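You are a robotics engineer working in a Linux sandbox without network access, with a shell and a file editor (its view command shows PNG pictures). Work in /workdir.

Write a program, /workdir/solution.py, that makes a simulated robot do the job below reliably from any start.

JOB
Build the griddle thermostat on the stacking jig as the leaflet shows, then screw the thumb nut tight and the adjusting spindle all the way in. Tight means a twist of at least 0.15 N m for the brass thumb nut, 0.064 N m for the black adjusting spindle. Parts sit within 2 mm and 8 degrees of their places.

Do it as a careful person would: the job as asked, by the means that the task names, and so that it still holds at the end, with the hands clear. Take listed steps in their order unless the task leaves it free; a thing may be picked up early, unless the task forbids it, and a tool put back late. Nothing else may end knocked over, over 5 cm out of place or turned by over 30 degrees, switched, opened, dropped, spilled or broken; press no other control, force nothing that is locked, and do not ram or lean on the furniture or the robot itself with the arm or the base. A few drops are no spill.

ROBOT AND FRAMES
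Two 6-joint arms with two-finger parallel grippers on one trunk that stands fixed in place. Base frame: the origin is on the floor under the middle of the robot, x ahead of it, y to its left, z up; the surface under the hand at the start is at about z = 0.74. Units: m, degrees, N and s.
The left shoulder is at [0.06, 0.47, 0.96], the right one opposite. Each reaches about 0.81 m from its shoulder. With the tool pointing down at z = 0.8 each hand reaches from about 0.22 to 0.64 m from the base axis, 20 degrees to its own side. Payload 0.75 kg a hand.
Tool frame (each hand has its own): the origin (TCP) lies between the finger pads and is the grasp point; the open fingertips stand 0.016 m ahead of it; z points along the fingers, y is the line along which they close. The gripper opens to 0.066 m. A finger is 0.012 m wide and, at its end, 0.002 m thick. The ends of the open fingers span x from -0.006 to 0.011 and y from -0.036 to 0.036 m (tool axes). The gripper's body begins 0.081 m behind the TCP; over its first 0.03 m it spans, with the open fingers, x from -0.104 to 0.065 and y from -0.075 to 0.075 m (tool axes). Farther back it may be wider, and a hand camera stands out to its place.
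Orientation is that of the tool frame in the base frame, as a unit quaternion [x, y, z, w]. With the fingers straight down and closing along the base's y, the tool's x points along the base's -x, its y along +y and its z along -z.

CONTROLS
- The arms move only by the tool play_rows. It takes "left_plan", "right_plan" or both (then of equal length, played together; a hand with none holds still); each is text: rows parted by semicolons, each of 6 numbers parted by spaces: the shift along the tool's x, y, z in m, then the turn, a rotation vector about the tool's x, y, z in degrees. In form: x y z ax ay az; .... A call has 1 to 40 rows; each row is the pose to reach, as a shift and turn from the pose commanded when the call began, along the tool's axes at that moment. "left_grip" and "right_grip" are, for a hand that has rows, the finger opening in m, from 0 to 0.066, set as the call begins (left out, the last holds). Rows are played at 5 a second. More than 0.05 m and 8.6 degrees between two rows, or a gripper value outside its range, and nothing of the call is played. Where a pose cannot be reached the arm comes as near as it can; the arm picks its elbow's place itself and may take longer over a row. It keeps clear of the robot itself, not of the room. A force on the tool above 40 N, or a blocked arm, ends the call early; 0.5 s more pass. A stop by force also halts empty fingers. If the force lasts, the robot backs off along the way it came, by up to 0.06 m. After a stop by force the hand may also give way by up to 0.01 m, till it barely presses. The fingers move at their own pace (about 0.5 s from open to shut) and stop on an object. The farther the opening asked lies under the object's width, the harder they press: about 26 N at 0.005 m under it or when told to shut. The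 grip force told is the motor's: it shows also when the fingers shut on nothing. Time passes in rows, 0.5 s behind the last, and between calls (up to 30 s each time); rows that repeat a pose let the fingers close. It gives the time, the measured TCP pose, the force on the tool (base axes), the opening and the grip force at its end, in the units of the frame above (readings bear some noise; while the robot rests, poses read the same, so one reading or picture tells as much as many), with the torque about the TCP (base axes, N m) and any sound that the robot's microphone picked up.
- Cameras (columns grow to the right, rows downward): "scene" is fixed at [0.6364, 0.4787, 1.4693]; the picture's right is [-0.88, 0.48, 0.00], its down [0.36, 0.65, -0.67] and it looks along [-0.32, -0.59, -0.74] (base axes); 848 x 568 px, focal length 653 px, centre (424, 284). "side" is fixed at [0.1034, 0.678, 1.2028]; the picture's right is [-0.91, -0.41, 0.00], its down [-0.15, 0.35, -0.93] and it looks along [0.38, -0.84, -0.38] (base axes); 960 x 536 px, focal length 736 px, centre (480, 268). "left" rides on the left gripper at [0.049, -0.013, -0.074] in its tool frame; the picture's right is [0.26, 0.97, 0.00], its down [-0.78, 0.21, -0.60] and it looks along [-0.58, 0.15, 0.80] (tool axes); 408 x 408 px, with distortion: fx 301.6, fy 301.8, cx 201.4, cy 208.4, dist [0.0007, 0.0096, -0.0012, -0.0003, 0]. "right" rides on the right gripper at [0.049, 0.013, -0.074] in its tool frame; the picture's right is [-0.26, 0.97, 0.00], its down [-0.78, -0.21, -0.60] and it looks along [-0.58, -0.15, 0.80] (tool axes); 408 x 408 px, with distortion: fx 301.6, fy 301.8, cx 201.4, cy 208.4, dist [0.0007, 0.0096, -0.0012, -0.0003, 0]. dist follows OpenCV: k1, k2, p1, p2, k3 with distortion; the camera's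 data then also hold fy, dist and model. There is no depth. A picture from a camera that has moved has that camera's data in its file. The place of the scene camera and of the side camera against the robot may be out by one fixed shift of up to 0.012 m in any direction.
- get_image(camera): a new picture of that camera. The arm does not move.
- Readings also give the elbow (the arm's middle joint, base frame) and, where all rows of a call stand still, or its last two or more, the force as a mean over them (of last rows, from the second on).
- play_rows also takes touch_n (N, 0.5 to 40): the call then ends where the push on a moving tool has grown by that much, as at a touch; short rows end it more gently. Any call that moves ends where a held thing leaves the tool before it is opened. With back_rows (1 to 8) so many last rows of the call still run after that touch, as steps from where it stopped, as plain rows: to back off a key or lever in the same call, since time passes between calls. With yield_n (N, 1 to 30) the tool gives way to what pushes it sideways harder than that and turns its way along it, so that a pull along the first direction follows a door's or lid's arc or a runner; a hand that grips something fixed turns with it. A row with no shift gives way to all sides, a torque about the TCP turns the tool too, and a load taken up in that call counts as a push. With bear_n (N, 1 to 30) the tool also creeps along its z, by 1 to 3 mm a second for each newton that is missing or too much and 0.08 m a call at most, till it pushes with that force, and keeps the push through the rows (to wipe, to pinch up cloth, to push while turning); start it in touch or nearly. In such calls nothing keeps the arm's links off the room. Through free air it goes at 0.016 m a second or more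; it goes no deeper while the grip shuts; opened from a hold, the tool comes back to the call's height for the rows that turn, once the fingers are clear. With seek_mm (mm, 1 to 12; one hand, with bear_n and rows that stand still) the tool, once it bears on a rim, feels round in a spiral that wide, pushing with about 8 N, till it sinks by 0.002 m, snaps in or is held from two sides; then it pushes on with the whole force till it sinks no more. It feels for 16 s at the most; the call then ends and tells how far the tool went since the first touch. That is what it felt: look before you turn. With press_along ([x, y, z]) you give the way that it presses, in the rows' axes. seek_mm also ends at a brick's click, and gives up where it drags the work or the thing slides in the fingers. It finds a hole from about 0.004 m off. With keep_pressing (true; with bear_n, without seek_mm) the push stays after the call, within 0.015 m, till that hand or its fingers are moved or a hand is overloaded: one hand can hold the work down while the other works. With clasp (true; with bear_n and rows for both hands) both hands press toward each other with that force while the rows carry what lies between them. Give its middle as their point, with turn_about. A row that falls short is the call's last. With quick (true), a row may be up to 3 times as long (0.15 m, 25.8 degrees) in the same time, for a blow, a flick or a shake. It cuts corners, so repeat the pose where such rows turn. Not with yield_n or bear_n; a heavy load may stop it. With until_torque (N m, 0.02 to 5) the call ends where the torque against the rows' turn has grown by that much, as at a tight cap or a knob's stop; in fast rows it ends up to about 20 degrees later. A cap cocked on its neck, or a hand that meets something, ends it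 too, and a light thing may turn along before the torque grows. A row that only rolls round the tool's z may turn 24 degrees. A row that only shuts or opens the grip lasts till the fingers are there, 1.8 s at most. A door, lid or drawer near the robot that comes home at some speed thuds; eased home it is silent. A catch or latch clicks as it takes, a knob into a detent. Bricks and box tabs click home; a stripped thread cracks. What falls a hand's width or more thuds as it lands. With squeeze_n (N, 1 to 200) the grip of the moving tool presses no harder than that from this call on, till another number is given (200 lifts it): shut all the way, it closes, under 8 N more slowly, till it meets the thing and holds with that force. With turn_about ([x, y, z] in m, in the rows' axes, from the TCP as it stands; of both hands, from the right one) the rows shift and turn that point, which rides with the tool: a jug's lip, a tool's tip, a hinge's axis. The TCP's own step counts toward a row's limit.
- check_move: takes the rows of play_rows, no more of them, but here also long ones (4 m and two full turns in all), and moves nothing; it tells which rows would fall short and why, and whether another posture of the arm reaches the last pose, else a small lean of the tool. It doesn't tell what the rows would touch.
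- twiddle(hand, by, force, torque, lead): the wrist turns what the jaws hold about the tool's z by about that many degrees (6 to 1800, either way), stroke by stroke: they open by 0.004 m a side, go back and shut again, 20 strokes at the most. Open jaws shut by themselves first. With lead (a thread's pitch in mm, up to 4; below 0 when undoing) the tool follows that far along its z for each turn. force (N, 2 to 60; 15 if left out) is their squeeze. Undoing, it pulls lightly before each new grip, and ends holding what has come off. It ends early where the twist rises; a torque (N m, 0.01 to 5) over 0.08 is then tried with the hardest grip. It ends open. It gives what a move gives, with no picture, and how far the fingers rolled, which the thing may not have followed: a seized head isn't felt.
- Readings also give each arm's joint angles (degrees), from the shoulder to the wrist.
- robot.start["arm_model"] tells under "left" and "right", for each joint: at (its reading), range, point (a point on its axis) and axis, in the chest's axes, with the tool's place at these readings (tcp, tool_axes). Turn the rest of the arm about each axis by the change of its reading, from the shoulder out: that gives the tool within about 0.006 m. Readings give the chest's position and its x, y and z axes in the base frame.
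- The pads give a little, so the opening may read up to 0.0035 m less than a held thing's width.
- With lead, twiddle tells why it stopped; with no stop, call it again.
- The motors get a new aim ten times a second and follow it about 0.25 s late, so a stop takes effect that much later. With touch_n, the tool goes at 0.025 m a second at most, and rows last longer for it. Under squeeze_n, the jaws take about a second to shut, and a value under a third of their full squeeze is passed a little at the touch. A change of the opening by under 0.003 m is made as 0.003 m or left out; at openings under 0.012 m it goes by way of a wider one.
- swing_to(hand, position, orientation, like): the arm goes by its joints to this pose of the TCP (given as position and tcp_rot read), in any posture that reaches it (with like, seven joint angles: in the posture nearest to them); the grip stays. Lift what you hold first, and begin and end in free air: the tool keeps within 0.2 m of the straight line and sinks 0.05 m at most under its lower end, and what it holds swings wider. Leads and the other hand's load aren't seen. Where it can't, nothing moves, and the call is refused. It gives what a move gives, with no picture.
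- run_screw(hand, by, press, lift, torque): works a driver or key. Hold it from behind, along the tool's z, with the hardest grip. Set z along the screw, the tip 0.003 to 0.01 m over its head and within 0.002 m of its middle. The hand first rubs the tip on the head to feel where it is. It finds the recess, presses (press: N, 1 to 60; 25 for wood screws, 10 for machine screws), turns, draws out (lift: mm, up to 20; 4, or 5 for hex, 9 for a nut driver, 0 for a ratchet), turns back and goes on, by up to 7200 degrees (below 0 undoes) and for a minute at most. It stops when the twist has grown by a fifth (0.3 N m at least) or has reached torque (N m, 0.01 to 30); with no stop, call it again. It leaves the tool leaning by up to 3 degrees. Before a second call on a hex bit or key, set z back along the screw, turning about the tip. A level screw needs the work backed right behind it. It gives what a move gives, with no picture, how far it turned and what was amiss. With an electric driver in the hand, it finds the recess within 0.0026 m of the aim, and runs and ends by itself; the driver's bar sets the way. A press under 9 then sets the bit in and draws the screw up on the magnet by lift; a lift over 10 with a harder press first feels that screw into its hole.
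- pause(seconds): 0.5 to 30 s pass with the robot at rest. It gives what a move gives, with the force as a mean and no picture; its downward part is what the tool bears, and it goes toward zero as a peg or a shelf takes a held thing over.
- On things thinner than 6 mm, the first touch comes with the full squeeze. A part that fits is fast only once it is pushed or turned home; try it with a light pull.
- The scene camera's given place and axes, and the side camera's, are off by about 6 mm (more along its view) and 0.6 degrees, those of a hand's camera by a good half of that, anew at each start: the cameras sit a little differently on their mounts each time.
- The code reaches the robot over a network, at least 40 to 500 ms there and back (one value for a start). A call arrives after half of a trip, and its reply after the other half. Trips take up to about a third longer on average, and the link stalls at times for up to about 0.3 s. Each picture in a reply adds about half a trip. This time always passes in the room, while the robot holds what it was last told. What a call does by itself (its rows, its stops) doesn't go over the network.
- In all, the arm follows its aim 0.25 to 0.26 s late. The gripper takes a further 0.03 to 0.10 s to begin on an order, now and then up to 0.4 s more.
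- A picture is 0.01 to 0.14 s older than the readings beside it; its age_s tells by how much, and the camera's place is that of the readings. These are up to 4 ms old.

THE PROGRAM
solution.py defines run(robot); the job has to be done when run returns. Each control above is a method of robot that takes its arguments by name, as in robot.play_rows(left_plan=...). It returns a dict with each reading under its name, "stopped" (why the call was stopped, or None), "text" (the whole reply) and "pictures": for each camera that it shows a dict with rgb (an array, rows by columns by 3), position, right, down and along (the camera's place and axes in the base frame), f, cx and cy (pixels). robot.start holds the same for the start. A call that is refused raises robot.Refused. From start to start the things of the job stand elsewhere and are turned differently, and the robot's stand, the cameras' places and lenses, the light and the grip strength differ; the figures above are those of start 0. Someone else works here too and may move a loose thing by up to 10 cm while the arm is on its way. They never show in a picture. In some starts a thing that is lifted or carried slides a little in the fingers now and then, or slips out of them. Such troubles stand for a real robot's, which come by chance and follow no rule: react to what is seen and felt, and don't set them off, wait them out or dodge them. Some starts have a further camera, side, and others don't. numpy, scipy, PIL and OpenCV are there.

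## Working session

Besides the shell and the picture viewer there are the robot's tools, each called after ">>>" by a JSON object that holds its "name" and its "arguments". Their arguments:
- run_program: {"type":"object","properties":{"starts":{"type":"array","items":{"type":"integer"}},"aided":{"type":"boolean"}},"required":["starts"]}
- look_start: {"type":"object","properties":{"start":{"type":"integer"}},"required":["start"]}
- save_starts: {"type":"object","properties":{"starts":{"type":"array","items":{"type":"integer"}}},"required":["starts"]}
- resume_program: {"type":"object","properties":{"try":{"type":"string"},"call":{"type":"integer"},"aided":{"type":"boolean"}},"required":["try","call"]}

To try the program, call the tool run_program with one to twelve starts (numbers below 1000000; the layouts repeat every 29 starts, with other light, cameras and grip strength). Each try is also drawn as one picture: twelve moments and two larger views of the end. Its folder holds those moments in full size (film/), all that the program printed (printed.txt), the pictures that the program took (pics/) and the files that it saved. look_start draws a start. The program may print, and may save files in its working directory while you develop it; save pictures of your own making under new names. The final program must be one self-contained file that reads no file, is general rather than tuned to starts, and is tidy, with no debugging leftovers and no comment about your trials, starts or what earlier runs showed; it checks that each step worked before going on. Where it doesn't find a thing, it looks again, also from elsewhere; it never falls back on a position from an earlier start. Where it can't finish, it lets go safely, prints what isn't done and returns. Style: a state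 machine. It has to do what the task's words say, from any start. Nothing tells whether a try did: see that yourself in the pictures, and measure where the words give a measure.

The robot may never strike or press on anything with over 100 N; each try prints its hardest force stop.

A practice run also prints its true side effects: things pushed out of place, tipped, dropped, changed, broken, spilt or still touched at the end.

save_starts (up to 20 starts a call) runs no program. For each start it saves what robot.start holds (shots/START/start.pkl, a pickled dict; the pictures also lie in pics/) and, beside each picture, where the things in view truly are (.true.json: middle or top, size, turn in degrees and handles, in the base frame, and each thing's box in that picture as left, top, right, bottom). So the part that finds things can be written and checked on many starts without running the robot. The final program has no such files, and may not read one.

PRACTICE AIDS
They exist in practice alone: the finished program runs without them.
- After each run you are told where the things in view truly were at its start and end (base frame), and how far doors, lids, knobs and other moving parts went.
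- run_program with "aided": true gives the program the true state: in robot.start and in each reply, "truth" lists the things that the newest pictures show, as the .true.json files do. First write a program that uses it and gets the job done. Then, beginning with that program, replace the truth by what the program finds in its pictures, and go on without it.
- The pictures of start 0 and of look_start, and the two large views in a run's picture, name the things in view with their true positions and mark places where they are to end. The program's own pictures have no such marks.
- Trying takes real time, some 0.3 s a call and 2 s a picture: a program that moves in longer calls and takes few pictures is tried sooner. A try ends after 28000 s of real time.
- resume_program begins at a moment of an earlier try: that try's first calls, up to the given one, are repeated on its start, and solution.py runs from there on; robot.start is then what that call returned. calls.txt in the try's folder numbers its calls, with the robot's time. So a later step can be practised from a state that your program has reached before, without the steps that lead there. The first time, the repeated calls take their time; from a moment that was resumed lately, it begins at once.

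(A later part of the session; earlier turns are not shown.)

```bash
cd /workdir && cat src/g_plan.py
```

```text
# ---------------------------------------------------------------- choosing grips

TIP = np.array([3.4, 0.4, 16]) * MM
DOWN = np.diag([-1.0, 1.0, -1.0])
JAW = Block((-22.6, 19.5), (6, 26.5), (-40, 16), BLACK, top=((-1.5, 8.3), (0, 1.5)))
JAW_ROOT = Block((-24, 27), (6, 42), (-81, -40), BLACK)
BODY = Block((-104, 65), (-75, 75), (-111, -81), BLACK)
WRIST = Block((-60, 65), (-55, 55), (-230, -111), BLACK)
HOUSING = np.concatenate([P for block in (BODY, WRIST) for P, _, _ in block.edges(0.04)] + [BODY.rim, WRIST.rim])
PICK_PLAY, RELEASE_PLAY = 9 * MM, 6 * MM
# The heights over its seat at which a part that is well on its way may be let go, in mm.
LET_GO = {'bimetal': (0, 4, 8, 12, 16), 'brass': (0, 4, 7), 'copper': (0, 2), 'ring': (0, 3), 'tube': (0, 6)}


class Grip:
    """A way to hold a part: the tool's pose in the part's frame, and the width between the jaws."""

    def __init__(self, T, width, worth=0.0):
        self.T, self.width, self.worth = T, width, worth


def grip_at(point, turn, lean, width, worth=0.0, beyond=0.0):
    """The grip whose fingertips lie at a point of the part, or beyond it. The hand leans about the jaws' line."""
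    R = rot_z(turn * DEG) @ rot_y(lean * DEG) @ DOWN
    return Grip(pose((np.array(point) + R[:, 2] * beyond) * MM - R @ TIP, R), width * MM, worth)


LEANS = [s * a for a in (0, 8, 14, 20, 25, 30, 35, 40, 45, 50, 55) for s in (1, -1)][1:]
SIDEWAYS = [s * a for a in range(65, 126, 10) for s in (1, -1)]
OVERHEAD = range(135, 226, 15)


def corner_drop(lean):
    """How far the lowest corner of a leaning fingertip lies under its middle, in mm."""
    return 4.9 * abs(np.sin(lean * DEG))


def edge_grips(places, thick, under):
    """Grips on a strip's edges, with the fingers reaching more or less far past it, from above and from below."""
    depths = ((3, 0), (2.1, 1), (1.4, 3))
    return ([grip_at((x, 0, corner_drop(lean) - depth), turn, lean, 16, worth - loss)
             for x, worth in places for depth, loss in depths for turn in (0, 180) for lean in LEANS]
            + [grip_at((x, 0, thick + depth - corner_drop(lean)), turn, lean, 16, -loss)
               for x in under for depth, loss in depths for turn in (0, 180) for lean in OVERHEAD])


def knob_grips(x, foot, top, width, worth, turns=range(0, 360, 15)):
    """Grips on something that stands up from a strip."""
    return [grip_at((x, 0, foot + 0.9 + corner_drop(lean)), turn, lean, width, worth - max(corner_drop(lean) - 2, 0))
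            for turn in turns for lean in LEANS if foot + corner_drop(lean) < top - 3.7]


def tab_grips(x):
    return knob_grips(x, 1.1, 11, 1.1, -3, (90, 270)) + knob_grips(x, 1.1, 11, 10, -6, (0, 180))


def round_grips(height, centre, width, leans=()):
    """Grips on a round part: from above with the fingertips at this height, and from other sides past its centre."""
    return ([grip_at((0, 0, max(height, corner_drop(lean) + 0.5)), 0, lean, width) for lean in LEANS]
            + [grip_at((0, 0, centre), 0, lean, width, -1, min(3.5, width * 0.2)) for lean in leans])


NEAR_HOLE = ((11, -0.5), (14, 0), (17, -0.5))
GRIPS = {
    'bracket': [grip_at((0, 0, 20), turn, lean, 6) for turn in range(0, 360, 15) for lean in LEANS]
    + [grip_at((0, 0, 20), turn, lean, 6, -2, 2.5) for turn in (90, 270) for lean in SIDEWAYS],
    'bimetal': edge_grips(NEAR_HOLE, 1.2, (30, 35)) + knob_grips(44, 1.2, 9, 7, -4),
    'brass': edge_grips(NEAR_HOLE, 1.1, (30, 36)) + tab_grips(-34.45),
    'copper': edge_grips(NEAR_HOLE + ((21, -1.5),), 1.1, (30, 36)) + tab_grips(-25.45),
    'bridge': edge_grips(((13, 0), (17, 0), (22, -0.5), (27, -1.5)), 2.4, (30, 37, 44, 51, 58))
    + knob_grips(44, 2.4, 11.6, 14.6, -3),
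    'tube': round_grips(14, 15, 11.8, SIDEWAYS),
    'ring': round_grips(3.2, 4, 22),
    'nut': round_grips(6, 8, 23.6, OVERHEAD),
    'spindle': round_grips(28, 30, 25, SIDEWAYS + list(OVERHEAD)),
}


def hand_room(tool, opening, cloud):
    """The least gaps of the fingers and of the rest of the hand to a cloud, and of the fingers to the table."""
    Q = apply(inv(tool), cloud)
    half = np.c_[Q[:, 0], np.abs(Q[:, 1] - TIP[1]) - opening / 2, Q[:, 2]]
    fingers = JAW.depth(half[norm(half) < 0.07]).min(initial=1)
    rest = min(BODY.depth(Q).min(initial=1), WRIST.depth(Q).min(initial=1), JAW_ROOT.depth(half).min(initial=1))
    tips = JAW.rim + [0, opening / 2, 0]
    return fingers, rest, apply(tool, np.r_[tips, tips * [1, -1, 1]])[:, 2].min() - TABLE_Z


def housing_room(tools):
    """How far the hand's housing keeps from the table and from the robot's platform."""
    P = spread_over(tools, HOUSING)
    return np.minimum(P[..., 2] - TABLE_Z, np.maximum(P[..., 0] - PLATFORM_X, P[..., 2] - PLATFORM_Z)).min(-1)


def cloud_of(things, near, radius=0.25):
    P = np.concatenate([apply(t.T, np.r_[t.shape.skin, t.shape.P[::2]]) for t in things])
    rim = np.linspace([PLATFORM_X, -0.6, PLATFORM_Z], [PLATFORM_X, 0.6, PLATFORM_Z], 150)
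    P = np.r_[P, rim, rim - 0.03 * UP, rim - 0.06 * UP]
    return P[norm(P[:, :2] - near[:2]) < radius]


def like_poses(kind, T):
    """The poses in which a part looks the same as at T. Those of a lying one have its y axis nearly level."""
    if kind not in ROUND:
        return np.array([T])
    if abs(T[2, 2]) > 0.95:
        spins = np.arange(0, 360, 10) * DEG
    else:
        spins = np.arctan2(T[2, 1], T[2, 0]) + np.add.outer((0, 180), (0, 12, -12, 24, -24, 36, -36)).ravel() * DEG
    found = [T @ pose(R=rot_z(a)) for a in spins]
    if kind in TWO_ENDED:
        found += [S @ pose(2 * SHAPES[kind].centre, DOWN) for S in found]
    return np.array(found)


def reach_score(arm, tools):
    """How well the arm gets to these poses from above, and how well its camera sees then: about 0 at best."""
    above = tools.copy()
    above[..., 2, 3] += 0.07
    ease = np.minimum(arm.ease(tools), arm.ease(above))
    lean = np.arccos(np.clip(-tools[..., 2, 2], -1, 1)) / DEG
    score = (np.minimum(ease - 14, 0) * 0.6 - lean / 24 - np.maximum(lean - 55, 0) / 2
             + 0.5 * (tools[..., 2, 0] > 0.05) - 8 * tools[..., 2, 1] ** 2)
    score[(ease < 4) | (lean > 68)] = -np.inf
    room = housing_room(tools[score > -np.inf]) / MM
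    score[score > -np.inf] += np.where(room > 6, np.minimum(room - 20, 0) * 0.4, -np.inf)
    return score


def room_score(tool, opening, cloud):
    fingers, rest, table = np.min([hand_room(shifted(tool, h * MM * UP), opening, cloud) for h in (2, 14)], 0) / MM
    if fingers < 0.8 or rest < 6 or table < 1.8:
        return -np.inf
    return min(fingers - 4, 0) * 1.5 + min(rest - 20, 0) * 0.4


class Stance:
    """How well each arm can use each grip on a part at one place."""

    def __init__(self, arms, kind, T, others, grips=None, seat=False):
        self.arms, self.grips, self.play = arms, grips or GRIPS[kind], RELEASE_PLAY if seat else PICK_PLAY
        poses, lifts = like_poses(kind, T), LET_GO.get(kind, (0,)) if seat else (0,)
        self.poses = np.array([shifted(S, lift * MM * UP) for lift in lifts for S in poses])
        self.tools = self.poses @ np.array([g.T for g in self.grips])[:, None]
        self.scores = np.array([reach_score(arm, self.tools) for arm in arms]) - 0.4 * np.repeat(lifts, len(poses))
        self.others, self.cloud, self.checked = others, None, set()

    def check(self, arm, grip):
        """Takes the hand's room into the best score of this arm and grip. False if it was in already."""
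        at = grip, self.scores[arm, grip].argmax()
        if at in self.checked:
            return False
        if self.cloud is None:
            self.cloud = cloud_of(self.others, self.poses[0, :3, 3])
        self.checked.add(at)
        self.scores[(slice(None),) + at] += room_score(self.tools[at], self.grips[grip].width + self.play, self.cloud)
        return True


class Carry:
    """The best arm and grip for taking a part through some stances, with its pose at the first and the last."""

    def __init__(self, *stances, floor=-np.inf):
        worth = np.array([g.worth for g in stances[0].grips])
        while True:
            total = sum(s.scores.max(2) for s in stances) + worth
            at = np.unravel_index(total.argmax(), total.shape)
            self.score = total[at]
            if self.score <= floor or not any(s.check(*at) for s in stances[::-1]):
                break
        self.arm, self.grip = stances[0].arms[at[0]], stances[0].grips[at[1]]
        self.start, self.to = (s.poses[s.scores[at].argmax()] for s in (stances[0], stances[-1]))
        self.route = 'goal'


def resting_places(part, rests, others, goal):
    """Poses on free table where the part could be laid down, each with its detour, the least first."""
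    cloud = cloud_of(others, goal, 1)[::3, :2]
    spots = np.array(list(itertools.product(np.arange(0.27, 0.6, 0.04), np.arange(-0.4, 0.41, 0.04))))
    detours = 10 * norm(spots - goal[:2]) + 5 * norm(spots - part.T[:2, 3])
    for detour, (x, y) in zip(np.sort(detours), spots[detours.argsort()]):
        near = cloud[norm(cloud - (x, y)) < 0.09]
        for rest in rests:
            for yaw in range(0, 1 if part.kind in ROUND and abs(rest[2, 2]) > 0.95 else 360, 30):
                T = pose(R=rot_z(yaw * DEG)) @ rest
                T[:2, 3] += (x, y) - apply(T, part.shape.centre)[:2]
                if not len(near) or norm(apply(T, part.shape.P[::12])[:, None, :2] - near).min() > 0.024:
                    yield detour, T


def by_the_table(arms, part, begin, end, best, good=-12.0):
    """A better way than the best so far, on which the part is laid down and taken anew, if there is one."""
    rests = RESTS[part.kind][:1] + [rest_like(part.kind, part.T)]
    places = resting_places(part, rests[:1 if rests[0] is rests[1] else 2], end.others, end.poses[0, :3, 3])
    floor = best.score
    ceiling = Carry(begin).score + Carry(end).score - 8 if floor < good else floor
    for count, (detour, T) in enumerate(places):
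        if floor >= min(good - count / 25, ceiling) or count > 500:
            break
        cost = 4 + detour
        there = Stance(begin.arms, part.kind, T, end.others, begin.grips)
        first = Carry(begin, there, floor=floor + cost)
        if first.score > floor + cost:
            rest = floor + cost - first.score
            second = Carry(Stance(arms, part.kind, T, end.others), end, floor=rest)
            if second.score > rest:
                floor, best, first.route = first.score + second.score - cost, first, 'table'
    return best


def plan_carry(arms, part, goal, things, direct=True, shunned=()):
    """How to take the part toward its goal: straight there, by the table, or by the other hand. None if no way."""
    others = [t for t in things if t is not part]
    begin, end = Stance(arms, part.kind, part.T, others), Stance(arms, part.kind, goal, others, seat=True)
    begin.scores -= 4 * np.array([shunned.count(g) for g in begin.grips])[:, None]
    if part.kind not in TWO_ENDED and part.T[2, 2] < -0.6:
        best = Carry(begin)
        best.route = 'hand'
    else:
        best = Carry(begin, end)
        if not direct:
            best.score = -np.inf
        best = by_the_table(arms, part, begin, end, best)
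    return best if best.score > -np.inf else None


class Holding(Stance):
    """A part as it lies in a hand."""

    def __init__(self, part, width):
        self.arms, self.grips, self.poses = [part.holder], [Grip(inv(part.own), width)], np.array([part.T])
        self.scores = np.zeros((1, 1, 1))

    def check(self, arm, grip):
        return False


def plan_placing(arms, part, width, goal, things, direct=True):
    """Where to take a part that is in a hand: to its goal or, failing that, to the table. None if nowhere."""
    others, begin = [t for t in things if t is not part], Holding(part, width)
    best = Carry(begin, Stance(begin.arms, part.kind, goal, others, begin.grips, seat=True))
    if not direct:
        best.score = -np.inf
    best = by_the_table(arms, part, begin, Stance(arms, part.kind, goal, others, seat=True), best, -16.0)
    return best if best.score > -np.inf else None


def plan_handover(taker, part, width, goal, things):
    """The other hand's grip on a held part, and the part's pose in the air for the change of hands."""
    giver, held = part.holder, inv(part.own)
    fingers = [apply(held @ pose([0, side * width / 2, 0]), np.r_[s.skin, s.P]) for side in FINGERS for s in FINGERS[side]]
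    cloud = np.concatenate(fingers + [apply(held, HOUSING)])
    end = Stance([taker], part.kind, goal, [t for t in things if t is not part], seat=True)
    worth = np.array([g.worth - 20 * (g.T[2, 2] > -0.5) for g in end.grips]) + np.maximum(end.scores[0].max(1), -10)
    spins = [pose(R=rot_z(a * DEG)) for a in range(0, 360 if part.kind in ROUND else 1, 45)]
    airs = np.tile(np.eye(4), (3000, 1, 1))
    airs[:, :3, :3] = Rotation.random(len(airs), random_state=0).as_matrix()
    airs[:, :3, 3] = np.random.default_rng(0).uniform((0.32, -0.08, 0.93), (0.44, 0.08, 1.02), (len(airs), 3))

    def comfort(arm, T):
        tools = airs @ np.array([T, T @ pose([0, 0, -0.07])])[:, None]
        toward = -arm.side * tools[0, :, 1, 2]
        return np.minimum(np.minimum(arm.ease(tools), (housing_room(tools) - 0.015) / MM).min(0), 25) + 10 * toward

    giving, found = comfort(giver, held), []
    for k in np.argsort(-worth):
        for T in (S @ end.grips[k].T for S in spins):
            gaps = [hand_room(T @ pose([0, 0, -h]), end.grips[k].width + PICK_PLAY, cloud)[:2] for h in (0, 0.02)]
            if np.min(gaps) > 5 * MM:
                both_arms = np.minimum(giving, comfort(taker, T))
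                found.append((worth[k] + 0.5 * both_arms.max(), Grip(T, end.grips[k].width), airs[both_arms.argmax()]))
        if len(found) > 15:
            break
    return max(found, key=lambda f: f[0])[1:] if found else (None, None)


class Strokes:
    """The arm, grip and arc with which an upright round part is best turned about its axis."""

    def __init__(self, arms, kind, axis, height, things):
        self.axis, self.score = axis, -np.inf
        width, cloud = GRIPS[kind][0].width / MM, cloud_of(things, axis[:3, 3])
        angles = np.arange(0, 720, 3) * DEG
        spins = np.array([axis @ pose(R=rot_z(a)) for a in angles])
        found = []
        for arm, lean in itertools.product(arms, LEANS):
            grip = grip_at((-6 * np.sin(lean * DEG), 0, height), 0, lean, width)
            ease = np.where(housing_room(spins @ grip.T) > 0.012, arm.ease(spins @ grip.T), -90)
            smooth = np.r_[np.abs(np.diff(arm.joints_for(spins @ grip.T), axis=0)).max(1) < 14 * DEG, False]
            for margin in (12, 9, 7, 5):
                good = np.r_[False, (ease > margin) & smooth, False]
                for a, b in zip(*(np.flatnonzero(np.diff(good.astype(int)) == d) for d in (1, -1))):
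                    spare = max(b - a - 48, 0) // 2
                    arc = angles[a + spare:b - spare]
                    if len(arc) > 5 and arc[0] < 2 * np.pi:
                        worth = 10 * np.log(len(arc) - 2) + 0.9 * margin - abs(lean) / 20 + (lean < 0)
                        found.append((worth, arm, grip, arc))
        for worth, arm, grip, arc in sorted(found, key=lambda f: -f[0])[:40]:
            room = min(room_score(axis @ pose(R=rot_z(a)) @ grip.T, grip.width + PICK_PLAY, cloud)
                       for a in np.linspace(arc[0], arc[-1], 5)) if worth > self.score else 0
            if worth + room > self.score:
                self.score, self.arm, self.grip, self.opening = worth + room, arm, grip, grip.width + PICK_PLAY
                self.arc = np.linspace(arc[-1], arc[0], len(arc) // 2 + 1)
        if self.score == -np.inf:
            raise Stuck('no room to turn the %s' % kind)

    def tools(self, origin):
        """The tool's poses along the arc, for the part's origin at this point."""
        return np.array([pose(origin, self.axis[:3, :3] @ rot_z(a)) @ self.grip.T for a in self.arc])


def camera_aimed(arm, target, distance, slant, around, roll):
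    """The tool's pose from which its camera shows the target in the clear part of the picture."""
    R = rot_z(around) @ rot_y(slant) @ DOWN @ rot_z(roll) @ rot_x(-12 * DEG)
    eye = target + rot_z(around) @ rot_y(slant) @ UP * distance
    return pose(eye, R) @ inv(arm.mount)
```

```bash
cd /workdir && cat src/d_things.py src/a_base.py
```

```text
# ---------------------------------------------------------------- the parts and fixtures (mm)

STEEL, BRASS, COPPER, WHITE, BROWN, BLACK, CREAM, BLUED, TABLE = range(9)


def screws(x0, x1, y, z):
    return [Rod(7.4, (z - 1, z + 0.1), at=(x, side * (y - 7))) for x in (x0 + 7, x1 - 7) for side in (-1, 1)]


def pin(d, height, cone, at):
    return [Rod(d, (0, height), STEEL, at), Rod((d, 2), (height, height + cone), STEEL, at)]


def strip(x0, x1, thick, stuff):
    return [Block((x0, x1), (-8, 8), (0, thick), stuff), Rod(20, (0, thick), stuff)]


def spring(tail, contact, stuff):
    return Shape(strip(0, 50, 1.1, stuff) + [Block((tail, 0), (-5, 5), (0, 1.1), stuff),
                                             Block((tail, tail + 1.1), (-5, 5), (1.1, 11), stuff),
                                             Rod(7, contact, STEEL, (44, 0))], [Rod(12.4, (0, 1.1))])


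def finger(side):
    def y(*span):
        return sorted(0.4 + side * v for v in span)
    return Shape([Block((-22.6, 19.5), y(6, 26.5), (-40, 16), BLACK, top=((-1.5, 8.3), y(0, 1.5)))], step=1.5)


def finger_root(side):
    return Shape([Block((-24, 27), sorted((side * 9, side * 70)), (-70, -42), BLACK,
                        top=((-24, 25), sorted((side * 6, side * 70))))], step=12)


SHAPES = {
    'jig': Shape([Block((-46, 78), (-29, 29), (-14, 0), STEEL)] + pin(5, 5.6, 2, (-22, 0))
                 + pin(6, 22.5, 3, (26, -11.6)) + pin(6, 22.5, 3, (26, 11.6)), marks=screws(-46, 78, 29, 0), step=2),
    'rack': Shape([Block((-62, 62), (-68, 68), (0, 8), CREAM), Block((-27, -21), (-54, 54), (8, 17), CREAM),
                   Block((11, 17), (-54, 54), (8, 17), CREAM)], marks=screws(-62, 62, 68, 8), step=2.5),
    'tray': Shape([Block((-70, 70), (-50, 50), (0, 8), CREAM), Block((-21, -15), (-40, -12), (8, 17), CREAM),
                   Block((25, 31), (-40, -12), (8, 17), CREAM), Rod(5.2, (8, 16), CREAM, (-38, 22)),
                   Rod(14, (8, 30), CREAM, (32, 22))], [Rod(7, (8, 30), at=(32, 22))],
                  marks=screws(-70, 70, 50, 8), step=2.5),
    'leaflet': Shape([Block((-210, 210), (-96, 96), (0, 265), WHITE, top=((-210, 210), (50, 54)))], step=12),
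    'platform': Shape([Block((-200, 180), (-640, 640), (770, 833), BLACK)], step=40),
    'bracket': Shape(strip(-30, 62, 2.5, STEEL) + [Rod(6, (2.5, 43), STEEL), Rod((6, 4.4), (43, 44), STEEL),
                                                   Block((59.5, 62), (-12, 12), (0, 30.1), STEEL),
                                                   Block((59.5, 62), (-12, -8.6), (30.1, 35), STEEL),
                                                   Block((59.5, 62), (8.6, 12), (30.1, 35), STEEL)],
                     [Rod(5.6, (0, 2.5), at=(-22, 0))]),
    'bimetal': Shape(strip(0, 50, 1.2, BLUED) + [Rod(7, (1.2, 9), WHITE, (44, 0))], [Rod(6.4, (0, 1.2))]),
    'brass': spring(-35, (1.1, 4.8), BRASS),
    'copper': spring(-26, (-3.8, 0), COPPER),
    'bridge': Shape(strip(0, 66, 2.4, STEEL) + [Rod(14.6, (2.4, 11.6), BRASS, (44, 0))],
                    [Rod(6.7, (0, 2.4)), Rod(6, (0, 11.6), at=(44, 0))]),
    'tube': Shape([Rod(11.8, (0, 26), BROWN)], [Rod(6.4, (0, 26))]),
    'ring': Shape([Rod(22, (0, 8), WHITE)], [Rod(12.3, (0, 8))]),
    'nut': Shape([Rod(13, (0, 3), BRASS), Rod(23.6, (3, 13), BRASS)], [Rod(6.9, (0, 13))]),
    'spindle': Shape([Rod(4.8, (0, 5), WHITE), Rod(5.2, (5, 18), STEEL), Rod(11, (18, 24), STEEL),
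                      Rod(25, (24, 36), BLACK)]),
}
FIXTURES, STRIPS = ('jig', 'rack', 'tray'), ('bimetal', 'brass', 'copper', 'bridge')
ROUND, TWO_ENDED = ('tube', 'ring', 'nut', 'spindle'), ('tube', 'ring')
FINGERS = {side: (finger(side), finger_root(side)) for side in (-1, 1)}


def resting(kind, pitch, roll=0):
    R = rot_y(pitch * DEG) @ rot_x(roll * DEG)
    return pose([0, 0, TABLE_Z - (SHAPES[kind].P @ R[2]).min()], R)


RESTS = {kind: [resting(kind, *np.atleast_1d(turn)) for turn in turns] for kind, turns in {
    'jig': (0,), 'rack': (0,), 'tray': (0,), 'leaflet': (0,), 'bracket': (0, (-2, 90), (-2, -90)),
    'bimetal': (0, 188.8), 'brass': (0, 175.6), 'copper': (-3.3, 172.5), 'bridge': (0, 191.1, (2, 98), (2, -98)),
    'tube': (0, 90), 'ring': (0, 90), 'nut': (0, 180, 90), 'spindle': (67, 180)}.items()}


def rest_like(kind, T):
    """The pose of rest on the table that is most nearly the same way up as T."""
    if kind in ROUND:
        up = abs(T[2, 2]) if kind in TWO_ENDED else T[2, 2]
        return min(RESTS[kind], key=lambda R: abs(np.arccos(np.clip(up, -1, 1)) - tilt_of(R)))
    return max(RESTS[kind], key=lambda R: R[2, :3] @ T[2, :3])
import itertools

import cv2
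import numpy as np
from scipy.optimize import least_squares
from scipy.spatial import ConvexHull
from scipy.spatial.transform import Rotation

MM = 0.001
DEG = np.pi / 180
UP = np.array([0.0, 0.0, 1.0])
TABLE_Z = 0.74
PLATFORM_X, PLATFORM_Z = 0.18, 0.833


# ---------------------------------------------------------------- poses

def rot_x(a):
    c, s = np.cos(a), np.sin(a)
    return np.array([[1, 0, 0], [0, c, -s], [0, s, c]])


def rot_y(a):
    c, s = np.cos(a), np.sin(a)
    return np.array([[c, 0, s], [0, 1, 0], [-s, 0, c]])


def rot_z(a):
    c, s = np.cos(a), np.sin(a)
    return np.array([[c, -s, 0], [s, c, 0], [0, 0, 1]])


def rot_exp(w):
    return cv2.Rodrigues(np.array(w, float))[0]


def rot_log(R):
    return Rotation.from_matrix(R).as_rotvec()


def cross(a, b):
    a, b = np.asarray(a), np.asarray(b)
    return np.stack([a[..., 1] * b[..., 2] - a[..., 2] * b[..., 1],
                     a[..., 2] * b[..., 0] - a[..., 0] * b[..., 2],
                     a[..., 0] * b[..., 1] - a[..., 1] * b[..., 0]], -1)


def norm(v):
    return np.sqrt(np.sum(np.square(v), -1))


def unit(v):
    return v / (norm(v)[..., None] + 1e-12)


def wrap(a):
    return (a + np.pi) % (2 * np.pi) - np.pi


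def pose(p=(0, 0, 0), R=np.eye(3)):
    T = np.eye(4)
    T[:3, :3], T[:3, 3] = R, p
    return T


def inv(T):
    return pose(-T[:3, :3].T @ T[:3, 3], T[:3, :3].T)


def apply(T, P):
    return np.asarray(P) @ T[:3, :3].T + T[:3, 3]


def spread_over(poses, P):
    """The points as they lie at each of several poses."""
    return np.asarray(P) @ poses[..., :3, :3].swapaxes(-1, -2) + poses[..., None, :3, 3]


def shifted(T, d):
    return pose(T[:3, 3] + d, T[:3, :3])


def nudged(T, d):
    """T shifted by d[:3] and turned about its own origin by d[3:], in the outer frame's axes."""
    return pose(T[:3, 3] + d[:3], rot_exp(d[3:]) @ T[:3, :3])


def gap(A, B):
    """The nudge that takes pose B to pose A."""
    return np.r_[A[:3, 3] - B[:3, 3], rot_log(A[:3, :3] @ B[:3, :3].T)]


def turned_about(T, centre, R):
    return pose(centre + R @ (T[:3, 3] - centre), R @ T[:3, :3])


def nudged_about(T, centre, d):
    return shifted(turned_about(T, centre, rot_exp(d[3:])), d[:3])


def yaw_of(T):
    return np.arctan2(T[1, 0], T[0, 0])


def tilt_of(T):
    return np.arccos(np.clip(T[2, 2], -1, 1))


def skew(v):
    return np.array([[0, -v[2], v[1]], [v[2], 0, -v[0]], [-v[1], v[0], 0]])
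```

```bash
cd /workdir && cat src/i_bench.py
```

```text
# ---------------------------------------------------------------- keeping track of the bench

PLATFORM = (SHAPES['platform'], pose(), None)
FINGERTIPS = np.array([[x, y, 16] for x in (-2, 9) for y in (-36, 0, 36)]) * MM
# Points of the table to look at, for the left arm, each with the camera's slant and roll.
SURVEY = ((0.54, 0.02, 22, 20), (0.34, 0.02, 10, 320), (0.3, 0.2, 0, 270), (0.38, 0.38, 0, 200),
          (0.56, 0.2, 15, 220), (0.46, 0.08, 35, 180))


class Shot:
    """A hand camera's picture with the readings that go with it."""

    def __init__(self, arm):
        self.arm, self.view, self.reply, self.jigs = arm, arm.view(), arm.reply, None


class Bench:
    """Both arms, the things on the table, and the looking that keeps their poses known."""

    def __init__(self, robot):
        self.arms = [Arm(robot, name) for name in ('left', 'right')]
        self.belief = Belief(self.arms)
        self.things = self.belief.things
        self.random = np.random.default_rng(1)
        self.parked = set()

    def other(self, arm):
        return self.arms[arm is self.arms[0]]

    def known(self, kind):
        return [t for t in self.things if t.kind == kind]

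    # Getting about.

    def extent(self, arm):
        return np.concatenate([FINGERTIPS, HOUSING] + [apply(t.own, t.shape.hull) for t in self.things if t.holder is arm])

    def ceiling(self):
        """The height over which nothing on the table is in the way, but for the leaflet."""
        return 0.012 + max([apply(t.T, t.shape.hull)[:, 2].max() for t in self.things
                            if not t.holder and t.kind != 'leaflet'] + [0.8])

    def headroom(self, arm, tools):
        P = spread_over(tools, self.extent(arm))
        room = np.minimum(P[..., 2] - self.ceiling(), np.maximum(P[..., 0] - PLATFORM_X, P[..., 2] - PLATFORM_Z) - 0.015)
        for leaflet in self.known('leaflet'):
            room = np.minimum(room, leaflet.shape.depth(apply(inv(leaflet.T), P)) - 0.02)
        return room.min(-1)

    def over(self, arm, T):
        """The pose straight above T at which the hand and its load are clear of the things on the table."""
        return shifted(T, UP * max(self.ceiling() + 0.004 - apply(T, self.extent(arm))[:, 2].min(), 0))

    def rise(self, arm):
        T = self.over(arm, arm.tool)
        height = T[2, 3] - arm.tool[2, 3]
        if height > 0.008 and arm.ease(T) > 0:
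            arm.glide(T)
        elif height > 0.008:
            arm.follow(np.linspace(arm.q, arm.q + np.array([0, -2.2, 0.3, 0, 0, 0]) * height, 8)[1:])

    def swing(self, arm, T, grip=None):
        """Takes the hand from free air to free air by the joints, in as high a bow as is needed."""
        self.rise(arm)
        self.parked.discard(arm)
        q = arm.joints_for(T)
        if not arm.ease(T) > 0:
            raise Stuck('out of reach')
        n = int(max(np.abs(q - arm.q) / (np.array([3, 3, 4, 7, 6, 7.5]) * DEG))) + 4
        share = np.linspace(0, 1, n + 1)[1:, None]
        along = 0.5 * share + 0.25 * (1 - np.cos(np.pi * share))
        paths = [arm.q + (q - arm.q) * along + np.sin(np.pi * share) * np.array([0, -lift, fold, 0, 0, 0]) * DEG
                 for lift, fold in ((0, 0), (3, 0), (7, 0), (12, 0), (14, 14), (24, 24), (24, 0))]
        enough = min(self.headroom(arm, np.array([arm.tool, T])).min(), 0) - 2 * MM
        rooms = [min(self.headroom(arm, np.array([arm.tool_at(q) for q in path])).min(), enough) for path in paths]
        if arm.q[4] > 0:
            arm.follow(paths[np.argmax(rooms)], grip)
        else:
            arm.jaws(grip)
        arm.anchor(q)

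    def park(self, arm):
        if arm not in self.parked:
            self.swing(arm, pose([0.27, 0.38 * arm.side, 0.99], DOWN), FULL_OPEN)
            self.parked.add(arm)

    def travel(self, arm, T, grip=None):
        self.park(self.other(arm))
        self.swing(arm, T, grip)

    # Looking.

    def look(self, arm):
        return self.belief.observe(arm.view(), arm)

    def shoot(self, target, distance, slant, turn=0, roll=None, arms=None):
        """Takes a shot of a point, as nearly as can be from this distance, slant and turn off the arm's own side."""
        options = np.array(list(itertools.product((0, 0.03, 0.06), (0, 12, 24, 36), (1, 0.5, 0), range(0, 360, 20))))
        best = []
        for arm in arms or self.arms:
            side = np.arctan2(*(arm.shoulder - target)[1::-1])
            tools = np.array([camera_aimed(arm, target, distance + farther, (slant + more) * DEG,
                                           side + share * turn * arm.side * DEG, spin * DEG)
                              for farther, more, share, spin in options])
            ease, room = arm.ease(tools), self.headroom(arm, tools)
            way = np.abs(wrap((options[:, 3] - roll) * DEG)) * 3 if roll is not None else norm(arm.joints_for(tools) - arm.q)
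            score = (np.minimum(ease, 16) - options[:, :2] @ (120, 0.2) + options[:, 2] * abs(turn) * 0.06
                     - np.nan_to_num(way) - 4 * (arm in self.parked))
            score[(ease < 4) | (room < 0)] = -np.inf
            best.append((score.max(), arm, tools[score.argmax()]))
        score, arm, T = max(best, key=lambda b: b[0])
        if score == -np.inf:
            return []
        self.travel(arm, T, FULL_OPEN)
        return [Shot(arm)]

    def sweep(self):
        """Shots of all the table that the arms work on."""
        return [shot for arm in self.arms for x, y, slant, roll in SURVEY
                for shot in self.shoot(np.array([x, y * arm.side, TABLE_Z]), 0.27, slant, 0, roll, [arm])]

    def recalled(self, shots):
        """Goes through shots, each with its arm as it stood then."""
        now = [arm.reply for arm in self.arms]
        for shot in shots:
            shot.arm.read(shot.reply)
            shot.view.T = shot.arm.camera
            yield shot
        for arm, reply in zip(self.arms, now):
            arm.read(reply)

    def sights(self, shots):
        return [Sight(shot.view, [PLATFORM] + [b[:3] for b in self.belief.bodies() if b[3] in (None, shot.arm)])
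                for shot in self.recalled(shots)]

    def calibrate(self, shots, afresh=False):
        if afresh:
            self.belief.soften()
        for shot in self.recalled(shots):
            self.belief.observe(shot.view, shot.arm)

    def gauge_stretch(self):
        """Learns, from a look at the jig with each arm at full stretch, how its readings fail there."""
        middle, seen = apply(self.known('jig')[0].T, SHAPES['jig'].centre), []
        for k, arm in enumerate(self.arms):
            side = np.arctan2(*(arm.shoulder - middle)[1::-1])
            tools = np.array([camera_aimed(arm, middle, 0.22, slant * DEG, side, roll * DEG)
                              for roll in (40, 140, 220, 320) for slant in np.arange(-25, 70, 0.1)])
            miss = np.abs(np.nan_to_num(arm.joints_for(tools)[:, 2]) - 23 * DEG)
            miss += (arm.ease(tools) < 1) + (self.headroom(arm, tools) < 0)
            if miss.min() < 4 * DEG:
                arm.shift, arm.stretch_doubt = np.zeros(3), spread_of(0.3, 0.01)
                self.travel(arm, tools[miss.argmin()], FULL_OPEN)
                self.look(arm)
                seen.append((k, arm.stretch(arm.q), arm.local[:3]))
        apart = np.subtract(*(arm.base[:3, 3] - arm.shoulder for arm in self.arms))

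        def misfit(x):
            shifts = x.reshape(2, 3) * MM
            return np.concatenate([x / 7, (shifts[0] - shifts[1] - apart) / (2.5 * MM)]
                                  + [(fading(shifts[k], *stretch)[0] - faded) / (0.5 * MM) for k, stretch, faded in seen])

        fits = [least_squares(misfit, np.array([a, -a, 0, b, b, 0])) for a in (-7, 0, 7) for b in (-7, 0, 7)]
        for arm, shift in zip(self.arms, min(fits, key=lambda fit: fit.cost).x.reshape(2, 3) * MM):
            arm.shift, arm.stretch_doubt, arm.local = shift, spread_of(0.05, 0.005), np.zeros(6)
            self.belief.reset(arm.at[18:], arm.LOCAL_DOUBT)
            arm.read(arm.reply)

    # Finding things.

    def spot_jig(self, shots):
        """Looks for the jig in each shot by itself. Gives the shots that agree, each with its find, the best first."""
        for shot in shots:
            if shot.jigs is None:
                finds = Search('jig', self.sights([shot]), [], self.random).finds()
                clear = finds and finds[0].edges > 0.4 and finds[0].colour > 0.45
                shot.jigs = [f for f in finds if f.worth > finds[0].worth - 0.25] if clear else []
                shot.view.forget()

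        def support(T):
            near = [(shot, [f for f in shot.jigs if norm(gap(f.T, T) / spread_of(70, 14)) < 1]) for shot in shots]
            return sorted([(shot, finds[0]) for shot, finds in near if finds], key=lambda pair: -pair[1].worth)

        return max([support(shot.jigs[0].T) for shot in shots if shot.jigs], default=[],
                   key=lambda pairs: sum(f.worth for _, f in pairs))

    def find_jig(self, shots):
        """Finds the jig and brings both arms into line with it. Adds to the shots. False if it does not show."""
        agreed = self.spot_jig(shots)
        if not agreed:
            return False
        middle = apply(agreed[0][1].T, SHAPES['jig'].centre)
        for arm in self.arms[::-1]:
            for slant, turn, roll in ((5, 0, 90), (30, 40, 300), (30, -40, 180)):
                shots += self.shoot(middle, 0.22, slant, turn, roll, [arm])
        agreed = self.spot_jig(shots)
        seen = [inv(shot.view.T) @ find.T for shot, find in agreed]
        jig = self.belief.add(Thing('jig', agreed[0][1].T), spread_of((40, 40, 0.05), (0.03, 0.03, 8)))
        for k, shot in enumerate(self.recalled([shot for shot, _ in agreed])):
            self.belief.align(shot.view, shot.arm, jig, shot.view.T @ seen[k])
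        self.calibrate([shot for shot, _ in agreed])
        self.belief.drop(jig)
        return bool(self.find(['jig'], shots, 0.3, [jig.T]))

    def find(self, kinds, shots, least=0.5, hints=()):
        """Looks for things in shots and takes up those that show, the clearest first. Gives the new things."""
        sights, wanted, found = self.sights(shots), list(kinds), []
        for sight in sights if kinds[0] in GRIPS else ():
            sight.narrow()
        searches = {kind: (LeafletSearch if kind == 'leaflet' else Search)(kind, sights, self.things, self.random)
                    for kind in kinds}
        while wanted and sights:
            finds = [f for kind in dict.fromkeys(wanted) for f in searches[kind].finds(hints)
                     if f.edges > least and f.colour > max(0.9 - 1.2 * f.edges, 0.05)]
            before, spoilt = len(found), set()
            for find in sorted(finds, key=lambda f: -f.worth - 3 * SHAPES[f.kind].reach):
                if find.kind not in wanted or find.kind in spoilt:
                    continue
                if searches[find.kind].weigh(find.T[None])[1][0] < 0.55 * find.weight:
                    spoilt |= {find.kind} - {t.kind for t in found}
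                    continue
                wanted.remove(find.kind)
                found.append(self.belief.add(Thing(find.kind, find.T), find.sigma))
                for sight in sights:
                    sight.block(found[-1].shape, find.T)
            if len(found) == before:
                break
        for shot in shots:
            shot.view.forget()
        return found

    def seek(self, kinds, shots, least, rounds):
        """Finds things, taking more shots of what is not yet accounted for while some are missing."""
        wanted, interest = list(kinds), np.exp(-norm(CELLS[..., :2] - (0.42, 0)) ** 2 / 0.4)
        for attempt in range(rounds + 1):
            for thing in self.find(wanted, shots, least - 0.08 * attempt / rounds):
                wanted.remove(thing.kind)
            if not wanted or attempt == rounds:
                break
            need = unexplained(self.sights(shots), self.things)
            for k in range(3):
                spot = CELLS[np.unravel_index((need * interest).argmax(), need.shape)]
                more = self.shoot(spot, 0.2, 12 * k, 40 - 40 * (attempt % 3))
                self.calibrate(more)
                shots += more
                interest *= 1 - 0.65 * np.exp(-(norm(CELLS - spot) / 0.07) ** 2)

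    def find_again(self, part):
        """Takes a part's pose anew from fresh shots of where it was and of the table around. None if it is gone."""
        self.belief.drop(part)
        middle = np.r_[apply(part.T, part.shape.centre)[:2], TABLE_Z + 0.01]
        for distance, views in ((0.18, ((5, 0, None), (30, 45, None))), (0.28, ((5, 0, 60), (15, -45, 200), (15, 45, 300)))):
            shots = [shot for view in views for shot in self.shoot(middle, distance, *view)]
            self.calibrate(shots)
            found = self.find([part.kind], shots, 0.5, [part.T])
            if found:
                self.calibrate(shots)
                return found[0]
        return None

    def presence(self, part, view, arm):
        """Fits a picture, and gives how well its edges and colours bear out that the part is there: 0.4 or more if so."""
        match, shape = self.belief.observe(view, arm).get(part, 0), part.shape
        eye, P = view.T[:3, 3], apply(part.T, shape.skin + 0.2 * MM * shape.skin_normal)
        shown = np.sum(unit(eye - P) * (shape.skin_normal @ part.T[:3, :3].T), 1) > 0.3
        for other, T, _, _ in self.belief.bodies():
            shown &= ~other.hides(apply(inv(T), P), apply(inv(T), eye))
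        sight = Sight(view, [(t.shape, t.T, t) for t in self.things if t.kind in FIXTURES])
        return match + 0.005 * sight.odds[(shape.skin_stuff,) + sight.pixels(P)][shown].sum() / (shown.sum() + 3)

    def watch(self, part):
        """Looks at a part in the hand, where it may have slid. Gives the match."""
        arm, view = part.holder, part.holder.view()
        self.belief.loosen(part, spread_of((0.4, 0.15, 0.4), (0.5, 1, 0.5)))
        match = self.belief.observe(view, arm).get(part, 0)
        if match < 0.5:
            hand = [b[:3] for b in self.belief.bodies() if b[2] is None and b[3] is arm]
            search = Search(part.kind, [Sight(view, hand)], [], self.random)
            sigma, axes = spread_of((4, 0.5, 4), (3, 12, 3)), arm.tool[:3, :3]
            starts = [part.T] + [search.closer(part.T, sigma * k, axes) for k in (0.5, 1, 1.5)]
            T, edges = max((search.fit(start, sigma, axes) for start in starts), key=lambda fit: fit[1])
            if edges > match + 0.1:
                self.belief.put(part, inv(arm.tool) @ T, spread_of((1, 0.4, 1), 2), holder=arm)
                match = self.belief.observe(view, arm).get(part, 0)
        return match
```

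```bash
cd /workdir && cat src/f_arm.py
```

```text
# ---------------------------------------------------------------- the arms

UPPER_ARM, FOREARM, HAND, ELBOW_SET = 0.30588, 0.3, 0.19975, 11.31 * DEG
LOW = np.array([-175, -104, 18, -175, -105, -175]) * DEG
HIGH = np.array([175, 70, 178, 175, 126, 175]) * DEG
EASY_LOW = np.array([-175, -104, 18, -175, 8, -175]) * DEG
FULL_OPEN = 0.066
STRETCHED = 42 * DEG


class Stuck(Exception):
    """A move could not be made as it was planned."""


def fading(shift, out, bend):
    """Toward full stretch, the offset of an arm's base fades from its readings. Gives the change, and the elbow's turn."""
    full = np.sum(out * shift, -1) / (FOREARM * np.sin(bend / 2)) + 1e-9
    turn = np.clip(full, -8 * DEG, 8 * DEG)
    return (turn / full - 1)[..., None] * shift - out * (turn ** 2 * FOREARM / 4)[..., None], turn


def elbow_cosine(wrist):
    return (norm(wrist) ** 2 - UPPER_ARM ** 2 - FOREARM ** 2) / (2 * UPPER_ARM * FOREARM)


class Arm:
    """One arm: its readings, what is known of their errors, and moves that allow for sag and friction."""

    JOINT_DOUBT = np.array([1.5, 1.5, 2, 3, 3, 3]) * DEG
    LOCAL_DOUBT = spread_of(0.4, 0.1)
    DOUBT = np.r_[JOINT_DOUBT, spread_of(8, 0.5), spread_of(3.5, 0.5), LOCAL_DOUBT]

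    def __init__(self, robot, name):
        self.robot, self.name = robot, name
        self.side = s = 1 if name == 'left' else -1
        self.shoulder = np.array([0.06, 0.47 * s, 0.96])
        axes = np.array([[0.256 * s, 0.9667, 0], [-0.7756, 0.2052 * s, -0.597], [-0.577, 0.153 * s, 0.802]])
        u, _, vt = np.linalg.svd(axes.T)
        self.mount = pose([0.0486, -0.013 * s, -0.0738], u @ vt)
        self.offset, self.base, self.local = np.zeros(6), pose(self.shoulder), np.zeros(6)
        self.shift, self.stretch_doubt = np.zeros(3), spread_of(0.3, 0.01)
        self.belief, self.q = None, None
        self.read(robot.start)
        self.aim = self.q.copy()

    # The geometry.

    def chain(self, q):
        """The joints' places and axes and the tool's pose, from the shoulder."""
        s = self.side
        A = rot_z(-s * q[0])
        elbow = A @ rot_y(q[1] + ELBOW_SET)[:, 2] * UPPER_ARM
        B = A @ rot_y(q[1] + q[2])
        wrist = elbow + B[:, 2] * FOREARM
        C = B @ rot_z(-s * q[3])
        R = C @ rot_y(q[4]) @ rot_z(-s * q[5])
        return (np.array([0 * UP, 0 * UP, elbow, elbow, wrist, wrist]),
                np.array([-s * UP, A[:, 1], A[:, 1], -s * B[:, 2], C[:, 1], -s * R[:, 2]]),
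                pose(wrist + R[:, 2] * HAND, R))

    def stretch(self, q):
        """The direction from the shoulder to the wrist, and the elbow's bend."""
        return unit(self.chain(q + self.offset)[0][4]), q[2] + self.offset[2] - ELBOW_SET

    def tool_at(self, q):
        faded = fading(self.shift, *self.stretch(q))[0]
        return nudged(self.base @ shifted(self.chain(q + self.offset)[2], faded), self.local)

    def joints_for(self, T):
        """The readings at which the tool truly has this pose, or these poses; not a number out of reach."""
        back = inv(self.base)
        R = back[:3, :3] @ rot_exp(-self.local[3:]) @ T[..., :3, :3]
        wrist = apply(back, T[..., :3, 3] - self.local[:3]) - R[..., 2] * HAND
        true_bend, faded, turn = np.arccos(np.minimum(elbow_cosine(wrist + self.shift), 1)), 0, 8 * DEG
        for _ in range(3):
            faded, turn = fading(self.shift, unit(wrist), np.maximum(true_bend + turn, DEG))
        wrist = wrist - faded
        c = np.where(true_bend > 0, elbow_cosine(wrist), 1)
        turn, bend = np.arctan2(wrist[..., 1], wrist[..., 0]), np.arccos(np.where(np.abs(c) < 1, c, np.nan))
        lift = (np.arctan2(norm(wrist[..., :2]), wrist[..., 2])
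                - np.arctan2(FOREARM * np.sin(bend), UPPER_ARM + FOREARM * c))
        across = np.stack([-np.sin(turn), np.cos(turn), 0 * turn], -1)
        along = cross(across, UP) * np.sin(lift + bend)[..., None] + UP * np.cos(lift + bend)[..., None]
        M = np.stack([cross(across, along), across, along], -2) @ R
        s = -self.side
        q = np.stack([s * turn, lift - ELBOW_SET, bend + ELBOW_SET, s * np.arctan2(M[..., 1, 2], M[..., 0, 2]),
                      np.arccos(np.clip(M[..., 2, 2], -1, 1)), s * np.arctan2(M[..., 2, 1], -M[..., 2, 0])], -1)
        return wrap(q - self.offset)

    def ease(self, T):
        """How far, in degrees, the arm stays from its limits, a straight wrist and its own base at these poses."""
        q = self.joints_for(T)
        joints = (np.minimum(q - EASY_LOW, HIGH - q) * [1, 3, 0.65, 1, 1, 1]).min(-1) / DEG
        return np.nan_to_num(np.minimum(joints, (norm(T[..., :2, 3] - self.shoulder[:2]) - 0.18) / (2 * MM)), nan=-90)

    def finger_pose(self, side):
        return self.tool @ pose([0, side * self.opening / 2, 0])

    @property
    def camera(self):
        return self.tool @ self.mount

    # The unknowns, as the belief handles them.

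    def state(self):
        return self.offset, self.base, self.mount, self.local

    def set(self, state, d):
        self.offset, self.base = state[0] + d[:6], nudged(state[1], d[6:12])
        self.mount, self.local = nudged(state[2], d[12:18]), state[3] + d[18:]
        self.tool = self.tool_at(self.q)

    def effect(self, point):
        places, axes, _ = self.chain(self.q + self.offset)
        axes = axes @ self.base[:3, :3].T
        joints = np.c_[cross(axes, point - apply(self.base, places)), axes].T
        return np.c_[joints, lever(point - self.base[:3, 3]), np.zeros((6, 6)), lever(point - self.tool[:3, 3])]

    def camera_effect(self, point, size):
        A = np.zeros((6, size))
        A[:, self.at] = self.effect(point)
        A[:, self.at[12:18]] = lever(point - self.camera[:3, 3]) @ both(self.tool[:3, :3])
        return A

    # Readings and moves.

    def read(self, reply):
        """Takes the joint angles, refined by the finer reading of the tool's pose."""
        q = np.delete(reply[self.name + '_joint angles'], 2) * DEG
        told = pose(reply[self.name + '_position'] - self.shoulder,
                    Rotation.from_quat(reply[self.name + '_tcp_rot']).as_matrix())
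        places, axes, T = self.chain(q)
        weight = 1 / spread_of(0.03, 0.04)
        J = np.c_[cross(axes, T[:3, 3] - places), axes].T * weight[:, None]
        q = q + np.linalg.solve(J.T @ J + np.eye(6) / (0.04 * DEG) ** 2, J.T @ (gap(told, T) * weight))
        if self.belief:
            was, now = np.maximum(STRETCHED - np.array([self.q[2], q[2]]), 0) / DEG
            keep = np.exp(-norm(q - self.q) / (40 * DEG) - abs(now - was) / 40)
            self.local = self.local * keep
            self.belief.fade(self.at[18:], keep, self.LOCAL_DOUBT + now * self.stretch_doubt)
        self.q, self.tool, self.reply = q, self.tool_at(q), reply
        self.opening = reply[self.name + '_opening']

    def give(self, q):
        """For each joint: the aim's lead that bears the arm's weight, and the lead that friction takes."""
        places, axes, T = self.chain(q)
        elbow, wrist = places[2], places[4]
        masses = ((0.8, elbow * 0.7, 2), (0.7, elbow + (wrist - elbow) * 0.6, 4), (0.75, apply(T, [0, 0, -0.115]), 6))
        load = sum(np.sum(axes * cross(at - places, -9.81 * m * UP), 1) * (np.arange(6) < n) for m, at, n in masses)
        sag = -load * np.array([0, 0.17, 0.16, 0.55, 0.55, 0])
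        friction = np.array([0.25, 0.15, 0.15, 0.12, 0.12, 0.35]) + np.abs(load) * np.array([0, 0.087, 0.09, 0, 0, 0])
        return sag * DEG, friction * DEG

    def told(self, q):
        return shifted(self.chain(q)[2], self.shoulder)

    def anchor(self, q):
        """Commands these joints outright, so that the pose from which rows count is known."""
        aim = np.clip(q + self.give(q)[0], LOW + 0.01, HIGH - 0.01)
        T = self.told(aim)
        self.read(self.robot.swing_to(hand=self.name, position=T[:3, 3].tolist(),
                                      orientation=Rotation.from_matrix(T[:3, :3]).as_quat().tolist(),
                                      like=np.insert(aim / DEG, 2, 0).tolist()))
        self.aim = aim

    def between(self, start, end):
        """Aims that lead to the end by steps no longer than a row may be."""
        d, middle = gap(self.told(end), self.told(start)), (start + end) / 2
        if norm(d[:3]) < 0.048 and norm(d[3:]) < 8.3 * DEG and np.abs(end - start).max() < 20 * DEG:
            return [end]
        return self.between(start, middle) + self.between(middle, end)

    def play(self, aims, grip=None, **options):
        """Plays joint aims as rows."""
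        steps = [self.aim]
        for aim in np.clip(aims, LOW + 0.005, HIGH - 0.005):
            steps += self.between(steps[-1], aim)
        if grip is not None:
            options[self.name + '_grip'] = float(np.clip(grip, 0, FULL_OPEN))
        for k in range(1, len(steps), 40):
            back = inv(self.told(self.aim))
            rows = [back @ self.told(q) for q in steps[k:k + 40]]
            plan = ';'.join(' '.join('%.6f' % v for v in np.r_[T[:3, 3], rot_log(T[:3, :3]) / DEG]) for T in rows)
            self.read(self.robot.play_rows(**{self.name + '_plan': plan}, **options))
            self.aim, stopped = steps[k:k + 40][-1], self.reply['stopped']
            if stopped or np.abs(self.q - self.aim).max() > 12 * DEG:
                self.anchor(self.q)
                raise Stuck(stopped or 'the %s arm did not follow' % self.name)

    def follow(self, path, grip=None, wait=0, rest=True, **options):
        """Takes the joints along a path, after some rows of waiting. With rest, they are left so as not to creep."""
        aims, last = [self.aim] * wait, self.q
        for q in path:
            sag, friction = self.give(q)
            aims.append(q + sag + friction * np.clip((q - last) / (0.04 * DEG), -1, 1))
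            last = q
        aims += [aims[-1]] * 2
        if rest and last[2] > 38 * DEG:
            aims.append(last + sag)
        self.play(aims, grip, **options)

    def path_through(self, tools):
        path = self.joints_for(np.array(tools))
        if not np.abs(np.diff(np.r_[[self.q], path], axis=0)).max() < 50 * DEG:
            raise Stuck('out of reach')
        return path

    def glide(self, T, step=0.008, **options):
        """Takes the tool along a straight line."""
        d = gap(T, self.tool)
        n = int(max(norm(d[:3]) / step, norm(d[3:]) / (5 * DEG))) + 1
        self.follow(self.path_through([nudged(self.tool, d * k / n) for k in range(1, n + 1)]), **options)

    def jaws(self, opening, **options):
        self.play([self.aim] * 4, opening, **options)

    def view(self):
        view = View(self.robot.get_image(camera=self.name)['pictures'][self.name])
        view.T = self.camera
        return view
```

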